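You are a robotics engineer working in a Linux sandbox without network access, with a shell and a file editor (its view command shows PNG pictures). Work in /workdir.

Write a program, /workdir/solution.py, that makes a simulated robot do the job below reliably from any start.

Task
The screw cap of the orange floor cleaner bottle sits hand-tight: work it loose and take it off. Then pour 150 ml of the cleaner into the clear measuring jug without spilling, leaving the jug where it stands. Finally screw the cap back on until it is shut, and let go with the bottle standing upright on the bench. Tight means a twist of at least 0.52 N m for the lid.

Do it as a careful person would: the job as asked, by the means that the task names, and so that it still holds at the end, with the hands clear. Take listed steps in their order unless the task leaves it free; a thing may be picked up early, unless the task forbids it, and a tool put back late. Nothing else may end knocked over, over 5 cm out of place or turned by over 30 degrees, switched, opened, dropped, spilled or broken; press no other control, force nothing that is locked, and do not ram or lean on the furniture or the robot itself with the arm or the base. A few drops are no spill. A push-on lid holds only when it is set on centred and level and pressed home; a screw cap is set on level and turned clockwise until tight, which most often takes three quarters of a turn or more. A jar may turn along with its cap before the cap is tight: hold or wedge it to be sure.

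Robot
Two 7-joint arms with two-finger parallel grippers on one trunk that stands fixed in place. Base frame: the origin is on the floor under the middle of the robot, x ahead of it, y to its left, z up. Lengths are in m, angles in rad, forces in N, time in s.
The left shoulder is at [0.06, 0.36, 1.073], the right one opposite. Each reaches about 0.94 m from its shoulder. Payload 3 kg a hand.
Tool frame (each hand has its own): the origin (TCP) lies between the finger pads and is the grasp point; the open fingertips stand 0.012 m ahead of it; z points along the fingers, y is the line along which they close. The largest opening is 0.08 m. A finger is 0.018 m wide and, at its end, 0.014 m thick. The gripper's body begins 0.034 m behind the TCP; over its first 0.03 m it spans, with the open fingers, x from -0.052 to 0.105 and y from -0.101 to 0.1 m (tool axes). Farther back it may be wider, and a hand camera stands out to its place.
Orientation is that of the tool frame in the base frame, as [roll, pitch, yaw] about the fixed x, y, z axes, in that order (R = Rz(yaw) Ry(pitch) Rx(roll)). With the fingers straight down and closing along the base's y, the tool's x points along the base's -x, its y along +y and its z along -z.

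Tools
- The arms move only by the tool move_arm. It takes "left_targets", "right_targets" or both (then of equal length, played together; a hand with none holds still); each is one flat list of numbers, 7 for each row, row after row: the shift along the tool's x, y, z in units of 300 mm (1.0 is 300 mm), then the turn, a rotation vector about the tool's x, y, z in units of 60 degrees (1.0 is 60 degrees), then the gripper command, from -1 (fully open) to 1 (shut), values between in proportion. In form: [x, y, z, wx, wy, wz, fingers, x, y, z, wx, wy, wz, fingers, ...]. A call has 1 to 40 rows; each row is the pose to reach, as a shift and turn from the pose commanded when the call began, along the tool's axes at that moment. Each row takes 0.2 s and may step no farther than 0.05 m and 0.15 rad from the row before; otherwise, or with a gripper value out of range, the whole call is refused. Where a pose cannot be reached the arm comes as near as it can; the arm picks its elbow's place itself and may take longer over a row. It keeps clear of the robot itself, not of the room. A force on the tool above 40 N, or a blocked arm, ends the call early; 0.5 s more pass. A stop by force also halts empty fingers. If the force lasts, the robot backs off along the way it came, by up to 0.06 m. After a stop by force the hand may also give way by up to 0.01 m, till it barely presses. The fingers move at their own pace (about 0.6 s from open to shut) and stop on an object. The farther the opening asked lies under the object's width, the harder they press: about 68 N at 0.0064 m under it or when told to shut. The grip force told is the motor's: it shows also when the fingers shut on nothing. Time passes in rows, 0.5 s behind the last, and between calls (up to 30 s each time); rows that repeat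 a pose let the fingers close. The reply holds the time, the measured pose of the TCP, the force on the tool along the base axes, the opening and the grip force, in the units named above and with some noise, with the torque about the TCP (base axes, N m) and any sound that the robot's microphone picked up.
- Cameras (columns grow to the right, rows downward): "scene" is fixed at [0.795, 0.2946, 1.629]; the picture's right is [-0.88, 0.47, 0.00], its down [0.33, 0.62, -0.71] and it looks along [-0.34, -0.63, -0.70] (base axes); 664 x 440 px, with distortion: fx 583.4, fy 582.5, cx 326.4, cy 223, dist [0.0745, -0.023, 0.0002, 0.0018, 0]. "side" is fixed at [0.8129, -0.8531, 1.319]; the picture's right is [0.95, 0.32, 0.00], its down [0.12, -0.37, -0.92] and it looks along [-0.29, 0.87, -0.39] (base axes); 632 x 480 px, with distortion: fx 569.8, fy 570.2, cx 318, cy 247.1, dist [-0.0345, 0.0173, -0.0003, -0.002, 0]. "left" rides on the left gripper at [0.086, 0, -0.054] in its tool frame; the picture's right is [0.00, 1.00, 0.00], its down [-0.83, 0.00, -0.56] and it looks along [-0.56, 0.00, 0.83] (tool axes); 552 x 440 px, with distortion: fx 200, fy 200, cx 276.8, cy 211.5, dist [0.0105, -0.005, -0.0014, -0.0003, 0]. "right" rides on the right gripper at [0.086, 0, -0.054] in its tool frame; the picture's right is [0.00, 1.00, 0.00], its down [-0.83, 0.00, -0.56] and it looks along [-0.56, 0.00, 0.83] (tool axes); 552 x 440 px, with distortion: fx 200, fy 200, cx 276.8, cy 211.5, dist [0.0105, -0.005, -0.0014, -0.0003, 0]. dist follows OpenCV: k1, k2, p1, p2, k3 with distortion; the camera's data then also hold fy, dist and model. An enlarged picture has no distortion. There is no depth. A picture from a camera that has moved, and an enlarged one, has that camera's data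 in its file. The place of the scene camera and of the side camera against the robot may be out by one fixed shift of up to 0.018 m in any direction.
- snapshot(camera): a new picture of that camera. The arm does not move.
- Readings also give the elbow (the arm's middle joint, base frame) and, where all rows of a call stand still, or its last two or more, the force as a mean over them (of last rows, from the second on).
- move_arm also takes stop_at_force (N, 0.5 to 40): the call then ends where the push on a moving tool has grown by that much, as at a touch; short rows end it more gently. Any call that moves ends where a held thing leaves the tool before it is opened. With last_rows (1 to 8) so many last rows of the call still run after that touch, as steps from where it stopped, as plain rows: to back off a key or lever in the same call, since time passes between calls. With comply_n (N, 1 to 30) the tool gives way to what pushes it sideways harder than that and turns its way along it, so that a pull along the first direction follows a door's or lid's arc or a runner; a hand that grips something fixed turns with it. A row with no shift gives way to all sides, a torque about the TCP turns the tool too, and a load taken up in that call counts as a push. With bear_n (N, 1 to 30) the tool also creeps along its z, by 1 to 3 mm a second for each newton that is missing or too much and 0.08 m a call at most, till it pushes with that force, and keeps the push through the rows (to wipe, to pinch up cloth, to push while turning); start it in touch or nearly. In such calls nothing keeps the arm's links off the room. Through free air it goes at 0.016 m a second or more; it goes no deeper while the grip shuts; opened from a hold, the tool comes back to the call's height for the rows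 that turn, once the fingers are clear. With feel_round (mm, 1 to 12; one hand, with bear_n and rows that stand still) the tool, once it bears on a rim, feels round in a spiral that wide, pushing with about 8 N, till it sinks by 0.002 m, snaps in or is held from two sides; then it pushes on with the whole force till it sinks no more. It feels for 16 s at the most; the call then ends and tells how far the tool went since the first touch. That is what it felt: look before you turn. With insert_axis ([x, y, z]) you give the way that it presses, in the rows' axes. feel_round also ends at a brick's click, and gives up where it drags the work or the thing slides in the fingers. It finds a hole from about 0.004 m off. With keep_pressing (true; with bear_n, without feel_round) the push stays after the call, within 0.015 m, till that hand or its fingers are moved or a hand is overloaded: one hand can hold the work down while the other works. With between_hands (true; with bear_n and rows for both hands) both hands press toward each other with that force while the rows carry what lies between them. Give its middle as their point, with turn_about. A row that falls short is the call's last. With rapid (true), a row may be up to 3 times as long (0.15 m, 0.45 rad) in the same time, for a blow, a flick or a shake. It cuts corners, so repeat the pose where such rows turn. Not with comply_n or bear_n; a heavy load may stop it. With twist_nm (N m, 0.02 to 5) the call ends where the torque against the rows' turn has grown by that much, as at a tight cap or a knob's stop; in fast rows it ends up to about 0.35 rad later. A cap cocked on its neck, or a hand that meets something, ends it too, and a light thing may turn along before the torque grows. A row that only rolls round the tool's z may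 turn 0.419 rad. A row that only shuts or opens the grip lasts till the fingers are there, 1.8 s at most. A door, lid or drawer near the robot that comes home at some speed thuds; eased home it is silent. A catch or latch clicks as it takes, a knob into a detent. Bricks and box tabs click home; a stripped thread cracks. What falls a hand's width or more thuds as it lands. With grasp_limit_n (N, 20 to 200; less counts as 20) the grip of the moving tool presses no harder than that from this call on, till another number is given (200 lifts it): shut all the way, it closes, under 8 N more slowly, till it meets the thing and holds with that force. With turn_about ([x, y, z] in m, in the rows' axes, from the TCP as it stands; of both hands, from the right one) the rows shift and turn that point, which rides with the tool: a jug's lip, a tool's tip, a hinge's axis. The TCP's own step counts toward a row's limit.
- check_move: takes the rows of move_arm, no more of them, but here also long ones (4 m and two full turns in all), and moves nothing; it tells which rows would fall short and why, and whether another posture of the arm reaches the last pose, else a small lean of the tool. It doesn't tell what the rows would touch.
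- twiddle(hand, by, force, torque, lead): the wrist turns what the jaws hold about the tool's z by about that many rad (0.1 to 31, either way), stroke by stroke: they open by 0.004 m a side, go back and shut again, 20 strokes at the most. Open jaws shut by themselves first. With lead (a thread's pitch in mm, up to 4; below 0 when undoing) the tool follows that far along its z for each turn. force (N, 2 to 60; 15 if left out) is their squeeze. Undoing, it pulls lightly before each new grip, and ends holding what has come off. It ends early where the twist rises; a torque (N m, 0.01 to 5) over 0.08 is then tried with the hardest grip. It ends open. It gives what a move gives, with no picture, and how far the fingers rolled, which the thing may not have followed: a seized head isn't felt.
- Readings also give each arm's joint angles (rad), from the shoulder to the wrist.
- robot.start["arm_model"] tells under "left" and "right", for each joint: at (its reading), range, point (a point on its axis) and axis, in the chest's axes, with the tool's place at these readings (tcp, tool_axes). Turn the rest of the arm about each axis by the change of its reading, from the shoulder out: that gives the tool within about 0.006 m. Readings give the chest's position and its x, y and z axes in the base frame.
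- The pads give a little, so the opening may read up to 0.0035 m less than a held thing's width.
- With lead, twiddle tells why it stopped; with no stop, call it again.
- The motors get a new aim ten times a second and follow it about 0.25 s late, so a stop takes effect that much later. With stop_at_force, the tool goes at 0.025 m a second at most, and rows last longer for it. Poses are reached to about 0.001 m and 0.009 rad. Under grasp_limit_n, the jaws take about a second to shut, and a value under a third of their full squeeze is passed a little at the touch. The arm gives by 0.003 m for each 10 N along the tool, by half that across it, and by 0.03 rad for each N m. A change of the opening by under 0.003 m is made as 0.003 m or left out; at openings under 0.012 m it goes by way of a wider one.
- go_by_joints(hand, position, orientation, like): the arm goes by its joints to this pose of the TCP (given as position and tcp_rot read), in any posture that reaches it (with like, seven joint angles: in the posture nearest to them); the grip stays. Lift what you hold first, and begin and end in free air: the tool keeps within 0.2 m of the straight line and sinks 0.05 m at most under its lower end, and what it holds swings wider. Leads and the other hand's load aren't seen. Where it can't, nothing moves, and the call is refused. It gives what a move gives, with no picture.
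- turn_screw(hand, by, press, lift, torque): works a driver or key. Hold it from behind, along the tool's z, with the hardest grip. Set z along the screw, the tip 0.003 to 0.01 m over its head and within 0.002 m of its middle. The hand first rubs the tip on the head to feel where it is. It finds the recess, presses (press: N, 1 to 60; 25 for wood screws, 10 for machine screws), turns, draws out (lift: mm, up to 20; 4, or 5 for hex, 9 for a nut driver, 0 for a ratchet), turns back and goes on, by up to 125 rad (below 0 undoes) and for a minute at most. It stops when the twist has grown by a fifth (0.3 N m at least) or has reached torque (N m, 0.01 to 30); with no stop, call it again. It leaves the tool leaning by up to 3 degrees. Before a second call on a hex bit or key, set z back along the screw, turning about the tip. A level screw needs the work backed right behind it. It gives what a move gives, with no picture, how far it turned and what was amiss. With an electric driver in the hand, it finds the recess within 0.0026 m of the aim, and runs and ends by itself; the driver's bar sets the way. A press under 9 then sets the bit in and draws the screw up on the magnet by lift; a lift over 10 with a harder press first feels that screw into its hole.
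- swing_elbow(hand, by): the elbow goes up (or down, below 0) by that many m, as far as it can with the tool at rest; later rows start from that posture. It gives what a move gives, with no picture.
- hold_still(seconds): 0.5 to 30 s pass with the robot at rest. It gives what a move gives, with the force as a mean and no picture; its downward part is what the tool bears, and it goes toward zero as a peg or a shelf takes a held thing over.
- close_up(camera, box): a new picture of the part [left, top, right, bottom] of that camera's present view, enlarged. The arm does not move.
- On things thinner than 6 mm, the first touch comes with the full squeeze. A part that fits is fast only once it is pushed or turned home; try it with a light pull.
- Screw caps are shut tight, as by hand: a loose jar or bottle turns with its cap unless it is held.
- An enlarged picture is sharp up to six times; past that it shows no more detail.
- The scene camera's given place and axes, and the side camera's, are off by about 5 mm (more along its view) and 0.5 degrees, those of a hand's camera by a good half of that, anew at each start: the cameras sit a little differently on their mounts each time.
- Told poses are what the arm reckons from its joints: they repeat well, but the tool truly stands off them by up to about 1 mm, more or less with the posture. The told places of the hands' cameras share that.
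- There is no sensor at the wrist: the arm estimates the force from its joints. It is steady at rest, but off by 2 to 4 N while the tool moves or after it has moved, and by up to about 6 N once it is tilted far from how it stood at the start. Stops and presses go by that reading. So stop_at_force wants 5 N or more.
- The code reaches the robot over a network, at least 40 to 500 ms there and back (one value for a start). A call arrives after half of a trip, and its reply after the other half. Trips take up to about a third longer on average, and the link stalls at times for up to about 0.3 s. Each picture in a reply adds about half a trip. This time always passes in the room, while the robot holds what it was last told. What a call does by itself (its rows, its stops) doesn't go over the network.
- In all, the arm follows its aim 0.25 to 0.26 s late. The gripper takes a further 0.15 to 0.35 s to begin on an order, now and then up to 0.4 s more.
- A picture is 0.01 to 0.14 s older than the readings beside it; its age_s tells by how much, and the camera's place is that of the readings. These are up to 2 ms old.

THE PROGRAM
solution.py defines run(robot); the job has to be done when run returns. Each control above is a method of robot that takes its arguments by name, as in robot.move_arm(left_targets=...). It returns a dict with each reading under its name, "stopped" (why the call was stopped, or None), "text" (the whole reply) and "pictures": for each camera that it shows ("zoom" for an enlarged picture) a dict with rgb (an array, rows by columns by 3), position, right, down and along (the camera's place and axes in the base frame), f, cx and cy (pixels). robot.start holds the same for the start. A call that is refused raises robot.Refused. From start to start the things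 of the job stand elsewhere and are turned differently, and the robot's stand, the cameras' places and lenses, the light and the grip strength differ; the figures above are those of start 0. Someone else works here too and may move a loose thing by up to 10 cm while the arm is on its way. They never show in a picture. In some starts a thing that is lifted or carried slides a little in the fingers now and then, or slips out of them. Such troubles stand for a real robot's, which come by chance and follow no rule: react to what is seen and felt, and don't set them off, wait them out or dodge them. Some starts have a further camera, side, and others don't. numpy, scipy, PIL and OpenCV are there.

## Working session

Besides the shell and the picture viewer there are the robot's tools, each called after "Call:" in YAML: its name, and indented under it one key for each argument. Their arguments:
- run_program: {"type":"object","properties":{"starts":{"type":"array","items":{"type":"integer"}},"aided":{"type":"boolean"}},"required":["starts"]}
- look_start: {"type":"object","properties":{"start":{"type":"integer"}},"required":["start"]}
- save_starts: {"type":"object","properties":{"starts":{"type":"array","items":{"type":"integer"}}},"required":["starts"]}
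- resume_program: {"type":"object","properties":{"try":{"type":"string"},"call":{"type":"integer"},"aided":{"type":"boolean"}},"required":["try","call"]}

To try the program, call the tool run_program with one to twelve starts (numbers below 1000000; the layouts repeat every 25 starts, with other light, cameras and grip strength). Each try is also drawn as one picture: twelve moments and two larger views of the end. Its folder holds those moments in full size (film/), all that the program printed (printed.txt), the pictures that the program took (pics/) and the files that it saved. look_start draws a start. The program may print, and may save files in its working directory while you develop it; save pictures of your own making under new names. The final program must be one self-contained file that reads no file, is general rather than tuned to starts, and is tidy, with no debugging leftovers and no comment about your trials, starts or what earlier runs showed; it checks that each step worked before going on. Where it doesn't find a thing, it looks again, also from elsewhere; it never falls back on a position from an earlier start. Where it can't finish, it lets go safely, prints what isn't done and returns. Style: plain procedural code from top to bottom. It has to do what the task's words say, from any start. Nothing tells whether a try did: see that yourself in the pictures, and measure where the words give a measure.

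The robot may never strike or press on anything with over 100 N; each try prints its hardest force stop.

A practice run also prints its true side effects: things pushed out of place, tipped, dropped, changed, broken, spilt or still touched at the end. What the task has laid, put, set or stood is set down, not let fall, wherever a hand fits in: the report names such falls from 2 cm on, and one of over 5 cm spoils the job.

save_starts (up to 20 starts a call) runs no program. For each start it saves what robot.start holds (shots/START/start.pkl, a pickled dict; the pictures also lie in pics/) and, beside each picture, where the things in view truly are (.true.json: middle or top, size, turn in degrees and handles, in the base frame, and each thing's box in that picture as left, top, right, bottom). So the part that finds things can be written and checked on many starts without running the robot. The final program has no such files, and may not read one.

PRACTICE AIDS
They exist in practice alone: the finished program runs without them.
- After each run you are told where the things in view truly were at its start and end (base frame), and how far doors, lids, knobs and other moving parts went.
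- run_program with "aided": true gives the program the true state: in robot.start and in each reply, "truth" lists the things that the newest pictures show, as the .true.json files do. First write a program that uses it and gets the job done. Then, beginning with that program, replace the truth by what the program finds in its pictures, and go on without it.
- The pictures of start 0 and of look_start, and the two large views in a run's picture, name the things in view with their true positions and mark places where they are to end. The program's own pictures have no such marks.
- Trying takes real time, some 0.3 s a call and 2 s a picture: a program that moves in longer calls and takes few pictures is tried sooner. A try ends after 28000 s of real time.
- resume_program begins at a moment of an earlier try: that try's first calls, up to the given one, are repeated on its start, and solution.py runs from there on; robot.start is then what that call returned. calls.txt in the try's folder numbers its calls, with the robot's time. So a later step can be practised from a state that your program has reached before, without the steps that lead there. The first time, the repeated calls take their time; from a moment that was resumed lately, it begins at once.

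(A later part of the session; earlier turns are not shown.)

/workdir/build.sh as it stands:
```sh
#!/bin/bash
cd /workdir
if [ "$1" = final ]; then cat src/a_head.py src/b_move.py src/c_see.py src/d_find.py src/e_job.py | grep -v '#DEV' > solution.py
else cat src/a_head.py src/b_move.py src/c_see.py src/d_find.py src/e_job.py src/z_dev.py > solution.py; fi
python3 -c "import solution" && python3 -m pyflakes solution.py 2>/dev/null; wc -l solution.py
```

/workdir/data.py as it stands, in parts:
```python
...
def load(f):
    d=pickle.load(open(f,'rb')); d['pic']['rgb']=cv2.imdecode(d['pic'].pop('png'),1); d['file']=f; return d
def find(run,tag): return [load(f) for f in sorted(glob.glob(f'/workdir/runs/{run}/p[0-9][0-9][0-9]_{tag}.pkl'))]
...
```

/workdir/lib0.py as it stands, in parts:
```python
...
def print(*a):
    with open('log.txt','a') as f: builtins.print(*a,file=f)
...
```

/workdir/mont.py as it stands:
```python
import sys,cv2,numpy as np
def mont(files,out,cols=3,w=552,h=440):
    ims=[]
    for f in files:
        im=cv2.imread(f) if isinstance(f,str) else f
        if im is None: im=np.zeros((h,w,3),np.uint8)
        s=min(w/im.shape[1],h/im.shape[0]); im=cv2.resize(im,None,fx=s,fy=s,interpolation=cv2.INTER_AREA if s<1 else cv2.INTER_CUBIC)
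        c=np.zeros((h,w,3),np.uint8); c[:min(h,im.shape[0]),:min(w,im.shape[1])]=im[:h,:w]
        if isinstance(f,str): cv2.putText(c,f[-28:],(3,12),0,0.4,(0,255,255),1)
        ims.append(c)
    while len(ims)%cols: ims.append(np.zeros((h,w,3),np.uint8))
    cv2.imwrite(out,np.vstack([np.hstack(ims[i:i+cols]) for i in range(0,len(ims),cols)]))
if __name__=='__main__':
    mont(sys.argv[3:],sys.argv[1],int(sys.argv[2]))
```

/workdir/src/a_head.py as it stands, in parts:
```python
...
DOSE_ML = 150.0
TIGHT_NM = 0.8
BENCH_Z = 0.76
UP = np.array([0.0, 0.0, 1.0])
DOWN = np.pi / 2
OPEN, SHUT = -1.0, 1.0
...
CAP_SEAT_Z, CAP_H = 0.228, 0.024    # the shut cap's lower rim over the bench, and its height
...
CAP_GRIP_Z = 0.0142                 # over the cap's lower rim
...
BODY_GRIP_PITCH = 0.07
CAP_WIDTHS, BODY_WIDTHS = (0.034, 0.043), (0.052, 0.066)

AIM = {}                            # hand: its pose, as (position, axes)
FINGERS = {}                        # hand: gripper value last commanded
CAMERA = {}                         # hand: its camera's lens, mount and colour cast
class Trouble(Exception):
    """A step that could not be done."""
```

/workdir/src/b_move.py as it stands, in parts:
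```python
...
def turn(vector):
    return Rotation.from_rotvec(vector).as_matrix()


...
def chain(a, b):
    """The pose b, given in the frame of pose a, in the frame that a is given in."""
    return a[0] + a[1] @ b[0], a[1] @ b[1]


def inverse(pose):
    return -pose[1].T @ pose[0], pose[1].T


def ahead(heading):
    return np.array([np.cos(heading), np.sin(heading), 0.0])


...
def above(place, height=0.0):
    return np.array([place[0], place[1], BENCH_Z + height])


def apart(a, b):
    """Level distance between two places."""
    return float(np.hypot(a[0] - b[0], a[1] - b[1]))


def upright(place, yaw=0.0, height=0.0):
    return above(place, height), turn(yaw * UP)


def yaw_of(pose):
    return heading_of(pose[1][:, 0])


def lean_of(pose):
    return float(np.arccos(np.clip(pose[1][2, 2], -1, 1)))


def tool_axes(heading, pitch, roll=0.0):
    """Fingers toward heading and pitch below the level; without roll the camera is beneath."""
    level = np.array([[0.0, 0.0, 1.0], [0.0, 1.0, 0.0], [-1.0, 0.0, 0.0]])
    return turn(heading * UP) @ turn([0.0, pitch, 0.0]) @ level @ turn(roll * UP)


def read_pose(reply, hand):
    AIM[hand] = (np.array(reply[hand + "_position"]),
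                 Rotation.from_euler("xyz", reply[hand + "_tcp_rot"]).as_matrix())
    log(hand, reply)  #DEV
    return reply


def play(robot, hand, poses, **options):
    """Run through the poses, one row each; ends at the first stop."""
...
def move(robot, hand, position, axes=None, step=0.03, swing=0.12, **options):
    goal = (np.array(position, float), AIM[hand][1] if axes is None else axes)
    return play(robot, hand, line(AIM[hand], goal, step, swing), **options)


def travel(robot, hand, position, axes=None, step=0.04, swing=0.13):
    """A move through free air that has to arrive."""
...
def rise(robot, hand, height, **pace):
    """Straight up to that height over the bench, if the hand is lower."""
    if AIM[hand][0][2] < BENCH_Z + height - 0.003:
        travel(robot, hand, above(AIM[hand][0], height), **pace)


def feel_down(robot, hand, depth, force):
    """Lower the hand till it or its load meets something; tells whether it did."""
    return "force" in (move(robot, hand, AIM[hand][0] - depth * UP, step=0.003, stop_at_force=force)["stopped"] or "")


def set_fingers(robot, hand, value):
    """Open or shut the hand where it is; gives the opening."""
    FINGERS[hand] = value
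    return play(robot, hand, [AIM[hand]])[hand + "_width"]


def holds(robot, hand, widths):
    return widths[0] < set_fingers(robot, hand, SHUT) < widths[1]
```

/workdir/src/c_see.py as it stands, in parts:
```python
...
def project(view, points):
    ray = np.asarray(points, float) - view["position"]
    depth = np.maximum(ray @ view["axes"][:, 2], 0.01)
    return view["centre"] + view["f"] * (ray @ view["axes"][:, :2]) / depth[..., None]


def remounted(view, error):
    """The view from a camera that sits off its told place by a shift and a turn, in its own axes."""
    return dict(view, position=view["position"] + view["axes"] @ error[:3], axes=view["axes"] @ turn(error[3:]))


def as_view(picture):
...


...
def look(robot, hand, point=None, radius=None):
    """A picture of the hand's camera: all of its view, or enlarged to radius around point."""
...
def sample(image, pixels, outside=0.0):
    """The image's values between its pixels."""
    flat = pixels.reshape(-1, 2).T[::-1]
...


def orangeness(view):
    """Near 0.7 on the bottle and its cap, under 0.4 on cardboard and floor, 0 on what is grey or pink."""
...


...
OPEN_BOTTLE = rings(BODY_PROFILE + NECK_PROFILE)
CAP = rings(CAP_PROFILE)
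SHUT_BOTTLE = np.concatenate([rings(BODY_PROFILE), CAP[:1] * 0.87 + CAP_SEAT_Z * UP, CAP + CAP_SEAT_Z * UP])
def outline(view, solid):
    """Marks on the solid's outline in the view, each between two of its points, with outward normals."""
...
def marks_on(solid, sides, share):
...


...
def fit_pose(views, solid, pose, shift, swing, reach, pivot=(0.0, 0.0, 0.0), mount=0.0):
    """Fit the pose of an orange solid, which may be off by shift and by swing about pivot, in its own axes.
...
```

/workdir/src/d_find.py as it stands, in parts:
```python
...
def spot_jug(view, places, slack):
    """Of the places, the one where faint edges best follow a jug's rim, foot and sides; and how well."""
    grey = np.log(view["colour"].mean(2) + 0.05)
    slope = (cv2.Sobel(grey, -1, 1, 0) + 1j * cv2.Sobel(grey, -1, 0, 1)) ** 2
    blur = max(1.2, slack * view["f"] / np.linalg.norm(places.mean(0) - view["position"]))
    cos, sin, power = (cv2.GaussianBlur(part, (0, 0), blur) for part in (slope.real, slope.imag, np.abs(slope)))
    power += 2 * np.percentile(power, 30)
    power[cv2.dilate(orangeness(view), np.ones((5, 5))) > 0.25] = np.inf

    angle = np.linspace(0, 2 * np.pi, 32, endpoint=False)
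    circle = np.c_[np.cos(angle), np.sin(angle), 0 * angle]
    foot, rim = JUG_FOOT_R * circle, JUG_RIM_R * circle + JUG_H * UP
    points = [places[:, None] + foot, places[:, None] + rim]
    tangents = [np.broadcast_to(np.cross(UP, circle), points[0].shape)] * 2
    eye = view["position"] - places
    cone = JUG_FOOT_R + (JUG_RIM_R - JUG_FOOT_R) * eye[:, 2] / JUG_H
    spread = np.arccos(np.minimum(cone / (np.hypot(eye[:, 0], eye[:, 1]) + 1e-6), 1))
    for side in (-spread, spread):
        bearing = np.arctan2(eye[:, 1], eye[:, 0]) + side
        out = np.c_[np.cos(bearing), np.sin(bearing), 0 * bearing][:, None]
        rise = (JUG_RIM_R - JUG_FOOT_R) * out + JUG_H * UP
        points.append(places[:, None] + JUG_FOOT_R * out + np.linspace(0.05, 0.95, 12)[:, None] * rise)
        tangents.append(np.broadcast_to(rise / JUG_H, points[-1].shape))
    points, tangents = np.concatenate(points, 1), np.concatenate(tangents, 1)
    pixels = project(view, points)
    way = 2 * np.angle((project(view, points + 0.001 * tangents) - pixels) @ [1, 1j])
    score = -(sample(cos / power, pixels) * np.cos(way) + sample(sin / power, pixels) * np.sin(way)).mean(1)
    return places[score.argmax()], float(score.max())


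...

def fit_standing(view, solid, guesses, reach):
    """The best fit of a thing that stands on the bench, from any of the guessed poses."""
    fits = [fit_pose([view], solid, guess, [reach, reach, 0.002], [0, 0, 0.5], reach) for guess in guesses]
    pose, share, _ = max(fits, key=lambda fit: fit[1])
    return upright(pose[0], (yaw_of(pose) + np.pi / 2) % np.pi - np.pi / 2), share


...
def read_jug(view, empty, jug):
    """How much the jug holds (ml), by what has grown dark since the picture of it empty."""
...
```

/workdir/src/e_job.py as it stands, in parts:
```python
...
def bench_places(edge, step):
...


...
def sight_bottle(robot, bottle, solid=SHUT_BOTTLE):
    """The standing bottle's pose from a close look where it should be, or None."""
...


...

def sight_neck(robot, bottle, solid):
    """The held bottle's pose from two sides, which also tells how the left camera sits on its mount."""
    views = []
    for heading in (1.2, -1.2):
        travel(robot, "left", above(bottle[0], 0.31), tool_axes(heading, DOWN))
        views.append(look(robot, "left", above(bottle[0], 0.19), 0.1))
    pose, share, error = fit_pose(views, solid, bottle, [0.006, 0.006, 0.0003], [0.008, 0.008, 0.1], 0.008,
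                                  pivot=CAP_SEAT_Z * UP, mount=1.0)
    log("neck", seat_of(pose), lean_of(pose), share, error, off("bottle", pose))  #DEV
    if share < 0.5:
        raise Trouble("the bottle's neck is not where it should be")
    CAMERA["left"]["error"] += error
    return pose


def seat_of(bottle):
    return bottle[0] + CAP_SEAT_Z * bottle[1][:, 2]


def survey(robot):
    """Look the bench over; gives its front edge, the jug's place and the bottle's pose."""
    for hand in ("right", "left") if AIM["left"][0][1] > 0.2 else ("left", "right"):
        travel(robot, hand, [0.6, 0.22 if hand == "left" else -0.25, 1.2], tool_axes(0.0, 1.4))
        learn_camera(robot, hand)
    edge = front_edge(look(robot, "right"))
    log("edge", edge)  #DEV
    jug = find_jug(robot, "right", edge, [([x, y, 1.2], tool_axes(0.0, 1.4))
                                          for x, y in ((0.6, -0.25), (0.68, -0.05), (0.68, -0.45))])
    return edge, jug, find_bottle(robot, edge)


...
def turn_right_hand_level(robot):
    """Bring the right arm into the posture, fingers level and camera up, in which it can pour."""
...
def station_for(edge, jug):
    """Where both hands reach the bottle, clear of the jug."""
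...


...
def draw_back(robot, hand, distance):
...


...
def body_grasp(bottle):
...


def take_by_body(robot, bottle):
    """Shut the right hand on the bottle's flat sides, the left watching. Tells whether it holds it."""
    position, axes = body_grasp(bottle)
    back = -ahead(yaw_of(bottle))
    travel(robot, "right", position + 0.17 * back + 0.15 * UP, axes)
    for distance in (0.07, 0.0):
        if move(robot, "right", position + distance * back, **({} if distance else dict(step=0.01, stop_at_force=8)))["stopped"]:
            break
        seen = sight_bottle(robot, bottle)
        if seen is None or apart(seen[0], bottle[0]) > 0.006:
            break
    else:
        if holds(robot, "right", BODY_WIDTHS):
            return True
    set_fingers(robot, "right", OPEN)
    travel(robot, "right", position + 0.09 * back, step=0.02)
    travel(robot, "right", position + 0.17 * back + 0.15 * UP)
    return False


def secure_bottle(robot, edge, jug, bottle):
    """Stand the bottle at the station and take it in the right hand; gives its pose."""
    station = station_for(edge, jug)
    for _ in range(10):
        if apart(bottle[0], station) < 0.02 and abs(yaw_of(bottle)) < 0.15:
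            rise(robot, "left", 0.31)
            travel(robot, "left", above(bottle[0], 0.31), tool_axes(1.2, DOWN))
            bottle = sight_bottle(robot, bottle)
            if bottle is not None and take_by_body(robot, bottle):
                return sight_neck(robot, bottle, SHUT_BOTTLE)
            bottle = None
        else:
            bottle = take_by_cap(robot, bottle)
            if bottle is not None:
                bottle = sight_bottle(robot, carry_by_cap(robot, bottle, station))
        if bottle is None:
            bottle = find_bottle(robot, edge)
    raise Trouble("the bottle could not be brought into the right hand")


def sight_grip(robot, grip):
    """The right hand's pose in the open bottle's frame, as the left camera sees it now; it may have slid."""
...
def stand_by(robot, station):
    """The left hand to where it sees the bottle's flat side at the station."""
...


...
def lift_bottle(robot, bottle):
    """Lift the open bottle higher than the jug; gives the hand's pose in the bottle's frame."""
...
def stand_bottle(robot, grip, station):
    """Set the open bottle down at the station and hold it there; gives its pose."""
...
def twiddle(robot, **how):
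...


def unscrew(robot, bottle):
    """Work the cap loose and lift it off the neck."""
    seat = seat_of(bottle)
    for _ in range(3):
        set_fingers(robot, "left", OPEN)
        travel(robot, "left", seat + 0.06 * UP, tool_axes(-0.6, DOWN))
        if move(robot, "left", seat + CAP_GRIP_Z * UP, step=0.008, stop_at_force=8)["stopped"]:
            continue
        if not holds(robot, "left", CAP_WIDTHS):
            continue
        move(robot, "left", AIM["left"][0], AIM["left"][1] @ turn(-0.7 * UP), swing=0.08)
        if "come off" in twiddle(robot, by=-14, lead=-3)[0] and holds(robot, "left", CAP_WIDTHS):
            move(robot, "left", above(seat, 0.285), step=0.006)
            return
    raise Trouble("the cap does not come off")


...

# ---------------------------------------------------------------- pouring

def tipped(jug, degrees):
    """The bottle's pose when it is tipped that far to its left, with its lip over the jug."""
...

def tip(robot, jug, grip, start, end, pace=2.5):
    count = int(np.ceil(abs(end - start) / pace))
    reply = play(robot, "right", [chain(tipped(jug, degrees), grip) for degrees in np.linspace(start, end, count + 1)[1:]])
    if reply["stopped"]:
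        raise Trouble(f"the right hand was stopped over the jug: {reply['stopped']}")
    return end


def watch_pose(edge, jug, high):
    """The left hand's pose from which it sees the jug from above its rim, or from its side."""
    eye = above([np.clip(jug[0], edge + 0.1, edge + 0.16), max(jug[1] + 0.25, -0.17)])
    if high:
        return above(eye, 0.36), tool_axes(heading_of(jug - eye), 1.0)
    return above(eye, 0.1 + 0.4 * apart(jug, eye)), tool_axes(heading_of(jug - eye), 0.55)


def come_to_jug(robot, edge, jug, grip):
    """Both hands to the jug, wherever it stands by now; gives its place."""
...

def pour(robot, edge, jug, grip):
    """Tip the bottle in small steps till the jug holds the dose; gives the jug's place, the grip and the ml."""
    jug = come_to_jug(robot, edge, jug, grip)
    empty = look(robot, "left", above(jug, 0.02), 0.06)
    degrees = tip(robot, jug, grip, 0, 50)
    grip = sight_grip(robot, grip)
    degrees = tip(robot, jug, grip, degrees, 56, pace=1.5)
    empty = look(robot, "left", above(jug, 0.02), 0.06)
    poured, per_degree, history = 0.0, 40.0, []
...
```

```bash
cd /workdir && grep -v '^[LR] ' runs/011_start0/log.txt | cut -c1-200; grep -E 'EXTRA|stopped' runs/011_start0/log.txt | cut -c1-250; wc -l src/*
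```

```text
# 1 edge 0.604
# 2 jug? [0.719, -0.275, 0.76] 0.5729
# 3 jug [0.715, -0.275, 0.76] 0.6854 OFF [-0.8, 0.8]
# 4 bottle? [0.674, -0.092, 0.76] 0.88
# 5 bottle [0.6742, -0.0822, 0.76] -0.0688 0.9748 OFF [-1.8, -1.2, 0.0] yaw -1 tilt 0.0/0
# 6 bottle [0.6732, -0.0789, 0.76] -0.0755 0.914 OFF [-2.8, 2.1, 0.0] yaw -1 tilt 0.0/0
# 7 bottle [0.6733, -0.0789, 0.76] -0.0812 0.886 OFF [-2.7, 2.1, 0.0] yaw -2 tilt 0.0/0
# 8 bottle [0.673, -0.0787, 0.76] -0.0852 0.9339 OFF [-3.0, 2.3, 0.0] yaw -2 tilt 0.0/0
# 9 bottle [0.6891, 0.0995, 0.76] -0.0081 0.8703 OFF [-2.9, 1.5, 0.0] yaw -1 tilt 0.0/0
# 10 bottle [0.6903, 0.0947, 0.76] 0.0604 0.9037 OFF [-1.7, -3.3, 0.0] yaw 2 tilt 0.0/0
# 11 bottle [0.6904, 0.0946, 0.76] 0.0559 0.921 OFF [-1.6, -3.4, 0.0] yaw 2 tilt 0.0/0
# 12 bottle [0.6903, 0.0945, 0.76] 0.0697 0.8881 OFF [-1.7, -3.5, 0.0] yaw 3 tilt 0.0/0
# 14 neck [0.692, 0.0944, 0.988] 0.007 0.824 [-0.0007, 0.0004, 0.0004, -0.0098, 0.0013, 0.001] OFF [0.1, 0.2, 0.0] yaw 1 tilt 0.4/0
# 16 cap [0.7314, 0.2829, 0.76] 0.1197 OFF [-0.6, 34.9, 0.0] yaw -12 tilt 0.0/0
# 17 grip [-0.0254, 0.0026, 0.0992] [-0.0049, 0.0004, -0.012] 0.9308 OFF [0.2, -2.4, 1.4] yaw -0 tilt 0.1/0
# 18 grip [-0.0251, 0.0025, 0.1001] [0.002, 0.0003, 0.0065] 0.9199 OFF [-0.6, -3.4, 0.2] yaw 0 tilt 0.3/0
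# 19 grip [-0.0251, 0.0016, 0.0977] [0.0005, 0.0018, 0.0043] 0.8932 OFF [-0.7, -2.0, 3.1] yaw 0 tilt 0.1/0
# 20 jug [0.716, -0.28, 0.76] 0.6892 OFF [0.2, -4.2]
# 21 jug [0.714, -0.289, 0.76] 0.6175 OFF [-1.8, -13.2]
# 23 grip [-0.0244, 0.002, 0.0976] [-0.0004, -0.0016, -0.0218] 0.6708 OFF [-0.8, 1.1, 3.6] yaw -1 tilt 50.0/50
# 25 pour 58.5 0.0 40.0
# 26 pour 61.0 0.0 40.0
# 27 pour 63.5 0.0 40.0
# 28 pour 66.0 0.0 40.0
# 29 pour 68.5 0.0 40.0
# 30 pour 71.0 0.0 40.0
# 31 pour 73.5 0.0 40.0
# 32 pour 75.0 0.0 40.0
# 33 pour 76.5 0.0 40.0
# 34 pour 78.0 0.0 40.0
# 35 pour 79.5 0.0 40.0
# 36 pour 81.0 0.0 40.0
# 37 pour 82.5 0.0 40.0
# 38 pour 84.0 0.0 40.0
# 39 pour 85.5 0.0 40.0
# 40 pour 87.0 0.0 40.0
# 41 pour 88.5 3.3664 40.0
# 42 pour 88.5 3.6324 40.0
# 43 pour 88.5 3.6443 40.0
# 44 pour 89.7 11.7037 40.0
# 45 level 0.006 [-0.0032, -0.0073, 0.0029] 0.0019 0.4545 13.332
# 45 pour 89.7 14.1585 40.0
# 46 level 0.006 [-0.0029, -0.0071, 0.004] -0.001 0.4599 -6.7605
# 46 pour 89.7 14.1585 40.0
# 47 level 0.008 [-0.0017, 0.0052, 0.0045] 0.0044 0.8681 30.986
# 47 pour 90.9 30.986 40.0
# 48 level 0.008 [-0.0014, 0.0055, 0.0018] 0.0084 0.9463 59.9619
# 48 pour 90.9 59.9619 40.0
# 49 level 0.01 [-0.0013, 0.0056, 0.0018] 0.0095 0.9508 68.3376
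# 49 pour 90.9 68.3376 40.0
# 50 level 0.01 [-0.0013, 0.0055, 0.0018] 0.0096 0.9522 68.6961
# 50 pour 90.9 68.6961 40.0
# 51 level 0.012 [-0.0013, 0.0058, 0.0019] 0.0121 0.9615 86.8744
# 51 pour 92.1 86.8744 40.0
# 52 level 0.016 [-0.0012, 0.01, 0.003] 0.0156 0.9147 112.8979
# 52 pour 92.1 112.8979 40.0
# 53 level 0.016 [-0.001, 0.0086, 0.0023] 0.0172 0.9199 124.7409
# 53 pour 92.1 124.7409 40.0
# 54 level 0.018 [-0.0011, 0.0088, 0.0023] 0.0182 0.9173 131.5961
# 54 pour 92.1 131.5961 40.0
# 55 level 0.018 [-0.0014, 0.0035, 0.0007] 0.0177 0.9231 128.3351
# 55 pour 92.1 128.3351 40.0
# 56 level 0.02 [-0.0009, 0.008, 0.0019] 0.0197 0.9022 143.4364
# 56 pour 92.437 143.4364 45.0
# 57 level 0.02 [-0.001, 0.0082, 0.002] 0.0216 0.9002 157.1131
# 57 pour 92.587 157.1131 45.0
# 58 level 0.02 [-0.0013, 0.0028, 0.0003] 0.0215 0.9105 156.8358
# 60 grip [-0.0326, 0.001, 0.0975] [-0.0001, 0.0824, 0.0125] 0.9023 OFF [-0.2, -2.2, 2.8] yaw -2 tilt 4.8/5
# 61 grip [-0.0327, 0.0014, 0.0989] [-0.0014, -0.0023, 0.0045] 0.9184 OFF [-0.0, -3.0, 1.1] yaw -2 tilt 0.3/0
# 62 grip [-0.0327, 0.0018, 0.0991] [0.0008, 0.001, 0.014] 0.934 OFF [-0.9, -2.2, 1.6] yaw -1 tilt 0.2/0
# 63 bottle [0.6901, 0.0991, 0.76] 0.0491 0.8985 OFF [0.1, -3.9, 0.0] yaw 1 tilt 0.0/0
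# 65 neck [0.6911, 0.0982, 0.988] 0.0114 0.8065 [0.0002, -0.0007, -0.0007, -0.0027, -0.001, -0.0008] OFF [-0.2, 0.3, 0.0] yaw 1 tilt 0.7/1
# 66 cap [0.7311, 0.2834, 0.76] 0.1082 OFF [-0.9, 35.4, 0.0] yaw -14 tilt 0.0/0
# 66 TROUBLE the cap is not to be seen
L t=30 p=[0.6891, 0.1003, 1.0019] F=[0.7, 1.8, -3.0] Tz=0.09 w=0.0385 q=[0.3, 0.4, 0.1, 1.8, -0.0, 0.8, -0.1] stopped in row 9 (left hand): the force on the tool changed by as much as was asked; the commanded pose now li
L t=88 p=[0.692, 0.0935, 1.0098] F=[-1.7, 1.7, -1.6] Tz=0.03 w=0.0391 q=[0.5, 0.5, -0.1, 1.6, 0.1, 1.1, 1.9] it has come off its thread and is still held EXTRA {'fingers rolled': -4.538, 'strokes': 2}
L t=97 p=[0.7339, 0.2534, 1.0456] F=[-0.7, 1.7, -0.2] Tz=0.05 w=0.0000 q=[0.1, 0.4, 0.1, 1.5, -0.1, 1.2, -0.8] stopped in row 26 (left hand): the held thing left the tool; the commanded pose is now the measured one EXTRA {'heard': 'thud'}
R t=223 p=[0.6573, 0.1014, 0.8603] F=[-1.5, 1.0, -3.1] Tz=0.34 w=0.0565 q=[0.6, 0.9, 0.2, 1.7, -2.4, 1.3, -0.5] stopped in row 9 (right hand): the force on the tool changed by as much as was asked; the commanded pose now l
   46 src/a_head.py
  147 src/aided.py
  121 src/b_move.py
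  178 src/c_see.py
   95 src/d_find.py
  429 src/e_job.py
   33 src/z_dev.py
 1049 total
```

```bash
cd /workdir && cat > off.py <<'E'
# offline access to the program's parts
import numpy as np,cv2,geo,data,glob
from mont import mont
for _f in ('a_head','b_move','c_see','d_find','e_job'): exec(open(f'/workdir/src/{_f}.py').read())
np.set_printoptions(suppress=True,precision=4,linewidth=170)
LOG=[]
def log(*a): LOG.append(a)
def off(*a): return ''
def jugaxis(t): return above(np.array(t['centre'])-.0165*ahead(np.radians(t['yaw'])),0)
def viewof(d,raw=False):
    p=d['pic']; c=d['camera']; v=dict(as_view(p),colour=cv2.GaussianBlur(p['rgb'].astype(np.float32),(0,0),1)/c['white'],d=d)
    return v if raw else remounted(v,c['error'])
def pic(run,n,raw=False): return viewof(data.load(glob.glob(f'/workdir/runs/{run}/p{n:03d}_*.pkl')[0]),raw)
def pics(run,tag,raw=False): return [viewof(d,raw) for d in data.find(run,tag)]
def image(view):
    im=np.clip(view['colour'][:,:,::-1]*150,0,255).astype(np.uint8).copy(); cv2.putText(im,view['d']['file'].split('runs/')[1][:-4],(3,16),0,0.6,(0,255,255),1); return im
def draw(view,solid,im=None,col=(0,255,0)):
    if im is None: im=image(view)
    s,sh,n,l=outline(view,solid)
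    for u in project(view,marks_on(solid,s,sh)): cv2.circle(im,tuple(np.round(u*8).astype(int).tolist()),6,col,-1,cv2.LINE_AA,3)
    return im
E
cat > vw.py <<'E'
from off import *; import sys
run=sys.argv[1]; ims=[image(pic(run,int(n))) for n in sys.argv[2:]]
mont(ims,'v/a.png',min(4,len(ims)),400,320)
E
python3 vw.py 011_start0 17 20 21 23 48 52 54 55 57 58 59 66
```

```text
(no output)
```

View /workdir/v/a.png

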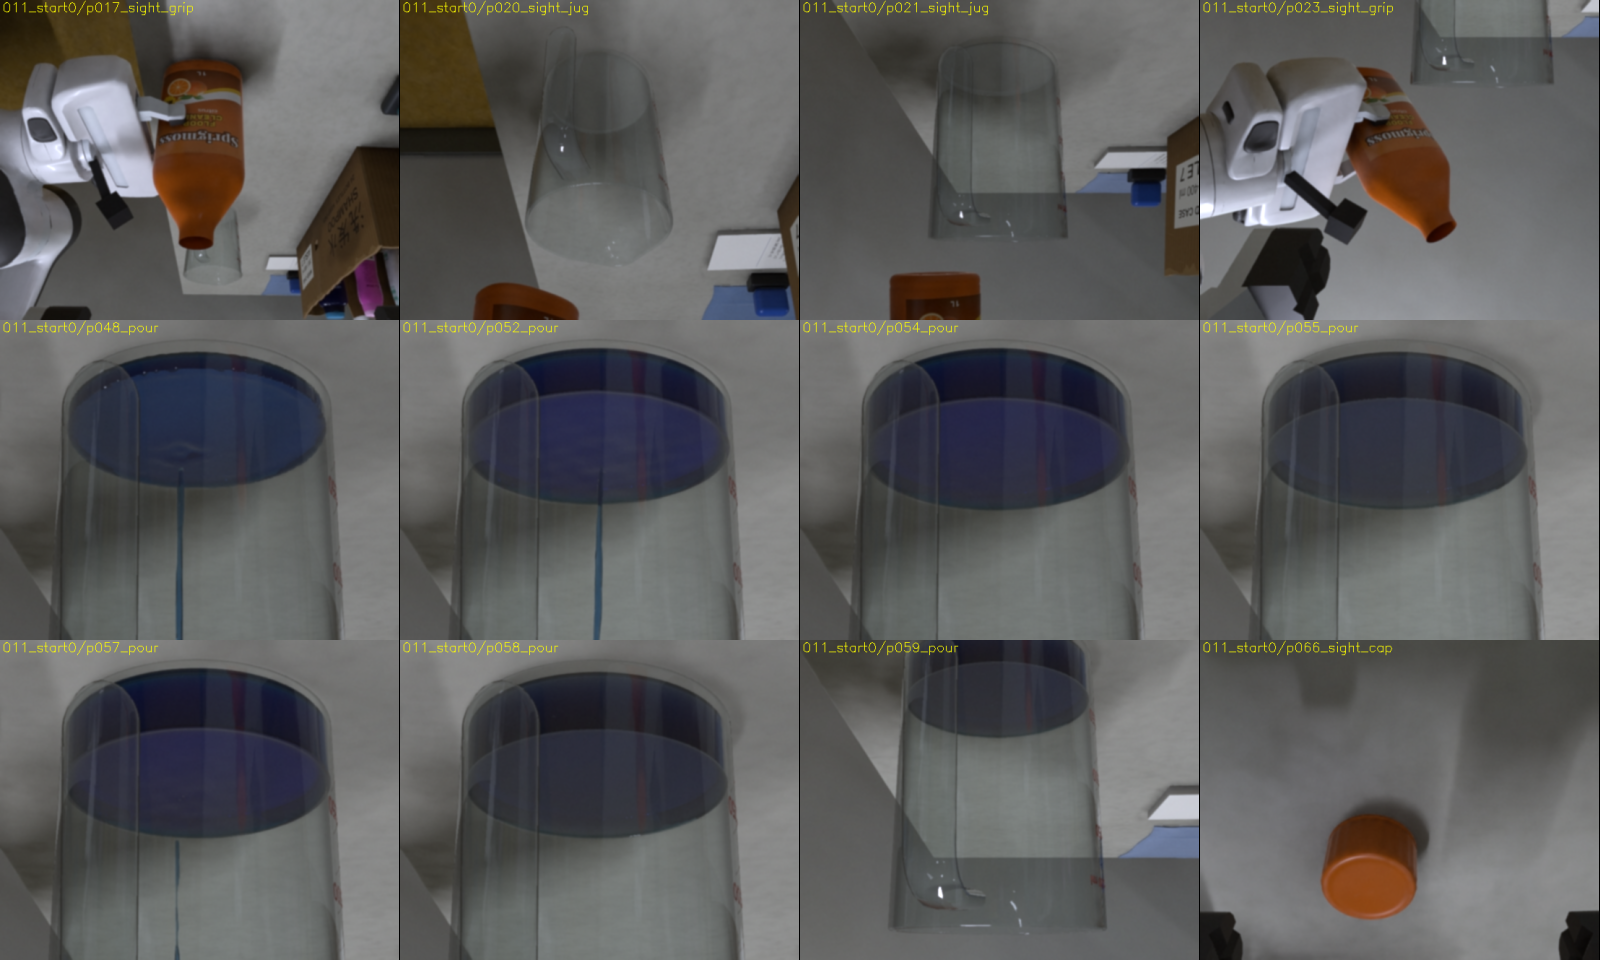

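```bash
cd /workdir && python3 - <<'E'
s=open('src/e_job.py').read()
def sub(a,b,new):
    global s
    i=s.index(a); j=s.index(b,i) if b else len(s); s=s[:i]+new+s[j:]
sub('def sight_neck','def survey','''def find_cap(robot, edge, guess):
    """Look for the cap on the bench, from over where it should be and then from other places."""
    for place, heading in ((guess, -1.5), ([edge + 0.12, 0.3], -1.5), ([edge + 0.05, 0.1], 0.0), ([edge, 0.1], 1.2)):
        rise(robot, "left", 0.31)
        travel(robot, "left", above(place, 0.33), tool_axes(heading, DOWN))
        seen, score = spot_cap(look(robot, "left"), bench_places(edge, 0.004))
        log("cap?", seen, score)  #DEV
        if score > 0.7:
            return seen
    raise Trouble("the cap is not to be seen on the bench")


def sight_cap(robot, guess):
    """The place of the cap standing on the bench, from a close look, or None."""
    pose, share = fit_standing(look(robot, "left", above(guess, CAP_H / 2), 0.06), CAP, [upright(guess)], 0.012)
    log("cap", pose[0], share, off("cap", pose))  #DEV
    return pose[0] if share > 0.75 else None


def seat_of(bottle):
    return bottle[0] + CAP_SEAT_Z * bottle[1][:, 2]


def look_from_both_sides(robot, bottle):
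    views = []
    rise(robot, "left", 0.31)
    for heading in (1.2, -1.2):
        travel(robot, "left", above(seat_of(bottle), 0.31), tool_axes(heading, DOWN))
        views.append(look(robot, "left", above(bottle[0], 0.19), 0.1))
    return views


def fit_neck(views, bottle, solid):
    """The bottle's pose, exact at its neck, and the error of the camera's mount, which two sides give away."""
    pose, share, error = fit_pose(views, solid, bottle, [0.006, 0.006, 0.0003], [0.008, 0.008, 0.1], 0.008,
                                  pivot=CAP_SEAT_Z * UP, mount=1.0)
    log("neck", seat_of(pose), lean_of(pose), share, error, off("bottle", pose))  #DEV
    if share < 0.5:
        raise Trouble("the bottle's neck is not where it should be")
    return pose, error


def cap_height(views, bottle):
    """How high the cap sits on the bottle."""
    pose, share, _ = fit_pose(views, CAP, (seat_of(bottle), bottle[1]), 0.004, 0.0, 0.005)
    log("capheight", pose[0], share, off("cap", pose))  #DEV
    return pose[0][2] if share > 0.3 else np.inf


def cap_is_on(robot, bottle):
    """Whether the cap sits on the neck, shut or not."""
    rise(robot, "left", 0.31)
    travel(robot, "left", above(seat_of(bottle), 0.31), tool_axes(-1.2, DOWN))
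    view = look(robot, "left", seat_of(bottle), 0.06)
    far_half = seat_of(bottle) + CAP_H * UP + [0.013 * ahead(-1.2 + side) for side in np.linspace(-0.5, 0.5, 7)]
    return bool(np.median(sample(orangeness(view), project(view, far_half))) > 0.45)


''')
sub('def take_by_body','def secure_bottle','''def still_there(robot, bottle):
    seen = sight_bottle(robot, bottle)
    return seen is not None and apart(seen[0], bottle[0]) < 0.006


def take_by_body(robot, bottle):
    """Shut the right hand on the bottle's flat sides, the left watching. Tells whether it holds it."""
    position, axes = body_grasp(bottle)
    back = -ahead(yaw_of(bottle))
    travel(robot, "right", position + 0.17 * back + 0.15 * UP, axes)
    travel(robot, "right", position + 0.08 * back)
    if (still_there(robot, bottle) and not move(robot, "right", position, step=0.01, stop_at_force=8)["stopped"]
            and still_there(robot, bottle) and holds(robot, "right", BODY_WIDTHS)):
        return True
    set_fingers(robot, "right", OPEN)
    travel(robot, "right", position + 0.09 * back, step=0.02)
    travel(robot, "right", position + 0.17 * back + 0.15 * UP)
    return False


''')
s=s.replace('''                return sight_neck(robot, bottle, SHUT_BOTTLE)
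''','''                return bottle
''')
sub('def unscrew','# ---------------------------------------------------------------- pouring','''def grip_cap_on_neck(robot, bottle):
    set_fingers(robot, "left", OPEN)
    travel(robot, "left", seat_of(bottle) + 0.06 * UP, tool_axes(-0.6, DOWN))
    return (not move(robot, "left", seat_of(bottle) + CAP_GRIP_Z * UP, step=0.008, stop_at_force=8)["stopped"]
            and holds(robot, "left", CAP_WIDTHS))


def unscrew(robot, bottle):
    """Work the cap loose and lift it off the neck; tells whether the hand still has it."""
    for _ in range(4):
        if not grip_cap_on_neck(robot, bottle):
            continue
        move(robot, "left", AIM["left"][0], AIM["left"][1] @ turn(-0.7 * UP), swing=0.08)
        if "come off" not in twiddle(robot, by=-14, lead=-3)[0]:
            continue
        FINGERS["left"] = SHUT
        move(robot, "left", above(seat_of(bottle), 0.275), step=0.006)
        if holds(robot, "left", CAP_WIDTHS) and AIM["left"][0][2] > BENCH_Z + 0.27:
            return True
        set_fingers(robot, "left", OPEN)
        if not cap_is_on(robot, bottle):
            return False
    raise Trouble("the cap does not come off")


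def carry_cap(robot, position, axes=None, step=0.03):
    """Tells whether the cap arrived in the hand; if not, the hand is left open."""
    if not move(robot, "left", position, axes, step)["stopped"] and holds(robot, "left", CAP_WIDTHS):
        return True
    set_fingers(robot, "left", OPEN)
    return False


def lay_cap(robot, spot):
    """Set the cap down on the bench."""
    if (carry_cap(robot, above(spot, AIM["left"][0][2] - BENCH_Z), tool_axes(-1.5, DOWN))
            and carry_cap(robot, above(spot, 0.04))):
        feel_down(robot, "left", 0.028, 5)
        set_fingers(robot, "left", OPEN)
    rise(robot, "left", 0.1)


def pick_cap(robot, guess):
    """Take the cap up from the bench; tells whether the hand has it."""
    rise(robot, "left", 0.31)
    travel(robot, "left", above(guess, 0.31), tool_axes(-1.5, DOWN))
    travel(robot, "left", above(guess, 0.09))
    place = sight_cap(robot, guess)
    if place is None:
        return False
    travel(robot, "left", above(place, 0.045))
    place = sight_cap(robot, place)
    if place is None:
        return False
    move(robot, "left", above(place, CAP_GRIP_Z), step=0.006, stop_at_force=8)
    set_fingers(robot, "left", SHUT)
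    return carry_cap(robot, above(place, 0.04), step=0.01)


def set_cap_on(robot, bottle):
    """Carry the cap to the neck and set it on, centred and level, however it lies in the fingers."""
    seat = seat_of(bottle)
    if not (carry_cap(robot, above(AIM["left"][0], 0.29)) and carry_cap(robot, above(seat, 0.29), tool_axes(-0.6, DOWN))):
        return
    cap = (AIM["left"][0] - CAP_GRIP_Z * UP, turn(-0.6 * UP))
    cap, share, _ = fit_pose([look(robot, "left", cap[0] + 0.008 * UP, 0.05)], CAP, cap, [0.003, 0.0005, 0.004],
                             [0.01, 0.15, 0], 0.008, pivot=CAP_GRIP_Z * UP)
    log("inhand", cap[0] - AIM["left"][0], lean_of(cap), share, off("cap", cap))  #DEV
    grip = chain(inverse(cap), AIM["left"])
    if carry_cap(robot, *chain(upright(seat, yaw_of(cap), 0.256), grip), step=0.005):
        feel_down(robot, "left", 0.032, 6)


def tighten(robot, bottle, shut_height):
    """Turn the cap on the neck till it is tight; tells whether it sits as low as when it was shut."""
    if not grip_cap_on_neck(robot, bottle):
        return False
    for _ in range(2):
        why, rolled = twiddle(robot, by=14, lead=3, torque=TIGHT_NM)
        if why:
            break
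    set_fingers(robot, "left", OPEN)
    return cap_height(look_from_both_sides(robot, bottle), bottle) < shut_height + 0.0013 and "rose" in why


def close_bottle(robot, edge, jug, grip, cap, shut_height):
    """Stand the bottle down, fetch the cap from wherever it lies and screw it on; gives the bottle's pose."""
    station = station_for(edge, jug)
    bottle = None
    for _ in range(8):
        cap = find_cap(robot, edge, cap)
        if cap[1] < station[1] + 0.125:
            if bottle is not None:
                grip, bottle = lift_bottle(robot, bottle), None
                travel(robot, "right", *chain(tipped(jug, 0), grip), step=0.025)
            if pick_cap(robot, cap):
                lay_cap(robot, station + CAP_SPOT)
            continue
        if bottle is None:
            bottle = stand_bottle(robot, grip, station)
            bottle, _ = fit_neck(look_from_both_sides(robot, bottle), bottle, OPEN_BOTTLE)
        if not pick_cap(robot, cap):
            continue
        set_cap_on(robot, bottle)
        set_fingers(robot, "left", OPEN)
        if not cap_is_on(robot, bottle):
            continue
        if tighten(robot, bottle, shut_height):
            return bottle
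        if unscrew(robot, bottle):
            lay_cap(robot, station + CAP_SPOT)
    raise Trouble("the cap does not go back on tight")


''')
sub('def pour(',None,'''def level(robot, jug, empty):
    robot.hold_still(seconds=0.5)
    return read_jug(look(robot, "left", above(jug, 0.02), 0.06), empty, jug)


def dose(robot, jug, grip, degrees):
    """Tip the bottle on in small steps, reading the jug after each, till it holds the dose; gives the ml."""
    empty = look(robot, "left", above(jug, 0.02), 0.06)
    poured, per_degree, last = 0.0, 50.0, None
    while poured < DOSE_ML - 4 and degrees < 125:
        if poured < 0.5:
            step = 2.5 if degrees < 72 else 1.5
        else:
            step = np.clip(0.7 * (DOSE_ML - poured) / per_degree, 0.1, 1.2)
        degrees = tip(robot, jug, grip, degrees + step, pace=1.0)
        for count in range(12):
            before, poured = poured, level(robot, jug, empty)
            log("pour", degrees, poured, per_degree)  #DEV
            if poured + 0.7 * max(poured - before, 0) > DOSE_ML:
                tip(robot, jug, grip, degrees - 5)
                robot.hold_still(seconds=2)
                poured = level(robot, jug, empty)
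                log("back", poured)  #DEV
                break
            if poured < 0.5 or (count > 1 and poured - before < 1.0):
                break
        if last is not None:
            per_degree = np.clip(0.5 * per_degree + 0.5 * (poured - last) / step, 15, 80)
        last = poured if poured > 30 else None
    tip(robot, jug, grip, degrees - 12)
    robot.hold_still(seconds=2)
    return level(robot, jug, empty)


def pour(robot, edge, jug, grip):
    """Pour the dose and right the bottle again; gives the ml."""
    try:
        tip(robot, jug, grip, 50)
        grip = sight_grip(robot, grip)
        return dose(robot, jug, grip, tip(robot, jug, grip, 56, pace=1.5))
    finally:
        tip(robot, jug, grip, 0)
        look(robot, "left", above(jug, 0.06), 0.1)  #DEV


# ---------------------------------------------------------------- the job

def let_go(robot, station):
    """Set down whatever the hands hold and take them away."""
    try:
        if FINGERS["left"] == SHUT and holds(robot, "left", CAP_WIDTHS):
            feel_down(robot, "left", AIM["left"][0][2] - BENCH_Z - 0.013, 6)
        set_fingers(robot, "left", OPEN)
        rise(robot, "left", 0.4)
        if FINGERS["right"] == SHUT:
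            if holds(robot, "right", BODY_WIDTHS) and AIM["right"][0][2] > BENCH_Z + 0.14:
                stand_by(robot, station)
                travel(robot, "right", *body_grasp(upright(station, 0.0, 0.2)), step=0.025)
            feel_down(robot, "right", AIM["right"][0][2] - BENCH_Z - 0.09, 8)
            set_fingers(robot, "right", OPEN)
            draw_back(robot, "right", 0.1)
    except (Trouble, robot.Refused) as trouble:
        print(f"The hands could not be cleared: {trouble}.")


def run(robot):
    for hand in ("left", "right"):
        read_pose(robot.start, hand)
        FINGERS[hand] = OPEN
    undone = ["take the cap off", f"pour {DOSE_ML:.0f} ml", "screw the cap back on"]
    edge = jug = None
    try:
        edge, jug, bottle = survey(robot)
        turn_right_hand_level(robot)
        bottle = secure_bottle(robot, edge, jug, bottle)

        views = look_from_both_sides(robot, bottle)
        bottle, CAMERA["left"]["error"] = fit_neck(views, bottle, SHUT_BOTTLE)
        shut_height = cap_height([remounted(view, CAMERA["left"]["error"]) for view in views], bottle)
        cap = bottle[0] + CAP_SPOT
        if unscrew(robot, bottle):
            lay_cap(robot, cap)
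        undone.remove("take the cap off")

        grip = lift_bottle(robot, bottle)
        try:
            jug = come_to_jug(robot, edge, jug, grip)
            poured = pour(robot, edge, jug, grip)
            print(f"The jug holds {poured:.0f} ml.")
            log("POURED", poured)  #DEV
            if abs(poured - DOSE_ML) < 15:
                undone.remove(f"pour {DOSE_ML:.0f} ml")
        except Trouble as trouble:
            print(f"Pouring failed: {trouble}.")
            log("TROUBLE", trouble)  #DEV

        bottle = close_bottle(robot, edge, jug, grip, cap, shut_height)
        undone.remove("screw the cap back on")
        set_fingers(robot, "right", OPEN)
        draw_back(robot, "right", 0.12)
        if not still_there(robot, bottle):
            undone.append("leave the bottle standing")
        rise(robot, "left", 0.42)
    except (Trouble, robot.Refused) as trouble:
        print(f"Stopped: {trouble}.")
        log("TROUBLE", trouble)  #DEV
        let_go(robot, None if jug is None else station_for(edge, jug))
    print("Not done: " + ", ".join(undone) + "." if undone else "Done.")
''')
sub('def tip(','def watch_pose','''def tip(robot, jug, grip, degrees, pace=2.5):
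    """Tip the bottle on or back to that angle, by pace degrees a row."""
    now = np.degrees(lean_of(chain(AIM["right"], inverse(grip))))
    angles = np.linspace(now, degrees, int(abs(degrees - now) / pace) + 2)[1:]
    reply = play(robot, "right", [chain(tipped(jug, angle), grip) for angle in angles])
    if reply["stopped"]:
        raise Trouble(f"the right hand was stopped over the jug: {reply['stopped']}")
    return degrees


''')
open('src/e_job.py','w').write(s)
s=open('src/d_find.py').read()
sub('def fit_standing','def fit_standing','''def spot_cap(view, places):
    """Of the places, the one where a patch of orange has the cap's size; and how well."""
    orange = np.clip((orangeness(view) - 0.3) / 0.25, 0, 1)
    angle = np.linspace(0, 2 * np.pi, 12, endpoint=False)
    circle = np.c_[np.cos(angle), np.sin(angle), 0 * angle] @ view["axes"].T
    middle = places[:, None] + 0.014 * UP
    score = (sample(orange, project(view, middle + 0.011 * circle)).mean(1)
             - sample(orange, project(view, middle + 0.029 * circle)).mean(1))
    return places[score > score.max() - 0.02][:1].mean(0), float(score.max())


'''.replace("places[score > score.max() - 0.02][:1].mean(0)","places[score.argmax()]"))
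open('src/d_find.py','w').write(s)
s=open('src/a_head.py').read()
s=s.replace("CAP_WIDTHS, BODY","CAP_SPOT = np.array([0.05, 0.19, 0.0])  # where the cap waits, from the bottle\nCAP_WIDTHS, BODY")
open('src/a_head.py','w').write(s)
E
./build.sh
cat > sm.sh <<'E'
#!/bin/bash
# short summary of runs
for r in "$@"; do echo "== $r"; grep -E '^# [0-9]+ (edge|jug |neck|capheight|inhand|cap |POURED|back|TROUBLE)|left the tool|rolled|heard|blocked|overload|40 N' $r/log.txt | sed -E 's/ F=.* q=\[[^]]*\]//; s/stopped in row//; s/; the commanded.*measured one//; s/, /,/g' | cut -c1-170; done
E
chmod +x sm.sh
```

```text
1056 solution.py
```

Call:
run_program:
  starts: [0,3,4]
  aided: true

```text
start 0: the program ran to its end; ended at 459 s after 255 calls; force stops 0; side effects: none; picture: runs/012_start0/film.png
truly, at the start (base frame, m): floor cleaner bottle middle [0.676, -0.081, 0.884], turned 177.0 degrees; measuring jug middle [0.711, -0.26, 0.832], turned 107.0 degrees; lid middle [0.676, -0.081, 0.999], turned 177.0 degrees
truly, at the end (base frame, m): floor cleaner bottle middle [0.691, 0.1, 0.884], turned -178.0 degrees; measuring jug middle [0.711, -0.26, 0.832], turned 107.0 degrees; lid middle [0.691, 0.1, 1.0], turned -113.0 degrees; returned shampoo flip lid middle [0.915, 0.335, 0.945], turned to -0.0 degrees (shut 0.0, open 150.0); hand scanner middle [0.99, 0.09, 0.844], turned 90.0 degrees; returned shampoo bottle middle [0.915, 0.335, 0.85], turned -90.0 degrees
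truly, parts that move: returned shampoo flip lid turns from 0 (shut) to 150 (open) degrees: -0 at the start, -0 to -0 on the way, -0 at the end; print key slides from 0 (shut) to 2 (open) mm: -0 at the start, -0 to -0 on the way, -0 at the end; printer power key slides from 0 (shut) to 2 (open) mm: -0 at the start, -0 to -0 on the way, -0 at the end; printer lid turns from 0 (shut) to 105 (open) degrees: -0 at the start, -0 to -0 on the way, -0 at the end; blue shampoo flip lid turns from 0 (shut) to 150 (open) degrees: -0 at the start, -0 to -0 on the way, -0 at the end; scanner trigger slides from 0 (shut) to 5 (open) mm: -0 at the start, -0 to -0 on the way, -0 at the end
The jug holds 151 ml.
Done.

start 3: the program ran to its end; ended at 371 s after 228 calls; force stops 0; side effects: none; picture: runs/012_start3/film.png
truly, at the start (base frame, m): floor cleaner bottle middle [0.74, 0.146, 0.884], turned -13.0 degrees; measuring jug middle [0.78, -0.276, 0.832], turned 177.0 degrees; lid middle [0.74, 0.146, 0.999], turned -13.0 degrees
truly, at the end (base frame, m): floor cleaner bottle middle [0.686, 0.099, 0.884], turned 1.0 degrees; measuring jug middle [0.78, -0.276, 0.832], turned 177.0 degrees; lid middle [0.686, 0.099, 1.0], turned -83.0 degrees; hand scanner middle [0.99, 0.19, 0.844], turned 90.0 degrees
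truly, parts that move: returned shampoo flip lid turns from 0 (shut) to 150 (open) degrees: -0 at the start, -0 to -0 on the way, -0 at the end; print key slides from 0 (shut) to 2 (open) mm: -0 at the start, -0 to -0 on the way, -0 at the end; printer power key slides from 0 (shut) to 2 (open) mm: -0 at the start, -0 to -0 on the way, -0 at the end; printer lid turns from 0 (shut) to 105 (open) degrees: -0 at the start, -0 to -0 on the way, -0 at the end; blue shampoo flip lid turns from 0 (shut) to 150 (open) degrees: -0 at the start, -0 to -0 on the way, -0 at the end; pink shampoo flip lid turns from 0 (shut) to 150 (open) degrees: -0 at the start, -0 to -0 on the way, -0 at the end; blue shampoo flip lid turns from 0 (shut) to 150 (open) degrees: -0 at the start, -0 to -0 on the way, -0 at the end; pink shampoo flip lid turns from 0 (shut) to 150 (open) degrees: -0 at the start, -0 to -0 on the way, -0 at the end
The jug holds 149 ml.
Done.

start 4: the program ran to its end; ended at 548 s after 317 calls; force stops 0; side effects: floor cleaner is still touched; picture: runs/012_start4/film.png
truly, at the start (base frame, m): floor cleaner bottle middle [0.823, 0.145, 0.884], turned 25.0 degrees; measuring jug middle [0.798, -0.183, 0.832], turned -66.0 degrees; lid middle [0.823, 0.145, 0.999], turned 25.0 degrees
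truly, at the end (base frame, m): floor cleaner bottle middle [0.692, 0.121, 0.884], turned 1.0 degrees; measuring jug middle [0.798, -0.183, 0.832], turned -66.0 degrees; lid middle [0.683, 0.125, 1.012], turned 43.0 degrees; hand scanner middle [0.99, 0.14, 0.844], turned 90.0 degrees; returned shampoo bottle middle [0.915, 0.385, 0.85], turned -90.0 degrees; returned shampoo flip lid middle [0.915, 0.385, 0.945], turned to -0.0 degrees (shut 0.0, open 150.0); shampoo bottle middle [1.053, -0.03, 0.784], turned -90.0 degrees
truly, parts that move: returned shampoo flip lid turns from 0 (shut) to 150 (open) degrees: -0 at the start, -0 to -0 on the way, -0 at the end; print key slides from 0 (shut) to 2 (open) mm: -0 at the start, -0 to -0 on the way, -0 at the end; pink shampoo flip lid turns from 0 (shut) to 150 (open) degrees: -0 at the start, -0 to -0 on the way, -0 at the end; pink shampoo flip lid turns from 0 (shut) to 150 (open) degrees: -0 at the start, -0 to -0 on the way, -0 at the end; pink shampoo flip lid turns from 0 (shut) to 150 (open) degrees: 0 at the start, 0 to 0 on the way, 0 at the end; printer power key slides from 0 (shut) to 2 (open) mm: -0 at the start, -0 to -0 on the way, -0 at the end; printer lid turns from 0 (shut) to 105 (open) degrees: -0 at the start, -0 to -0 on the way, -0 at the end; blue shampoo flip lid turns from 0 (shut) to 150 (open) degrees: -0 at the start, -0 to -0 on the way, -0 at the end
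The jug holds 155 ml.
Stopped: the left hand does not reach [0.69 0.12 1.07].
The hands could not be cleared: the left hand does not reach [0.69 0.12 1.16].
Not done: screw the cap back on.
```

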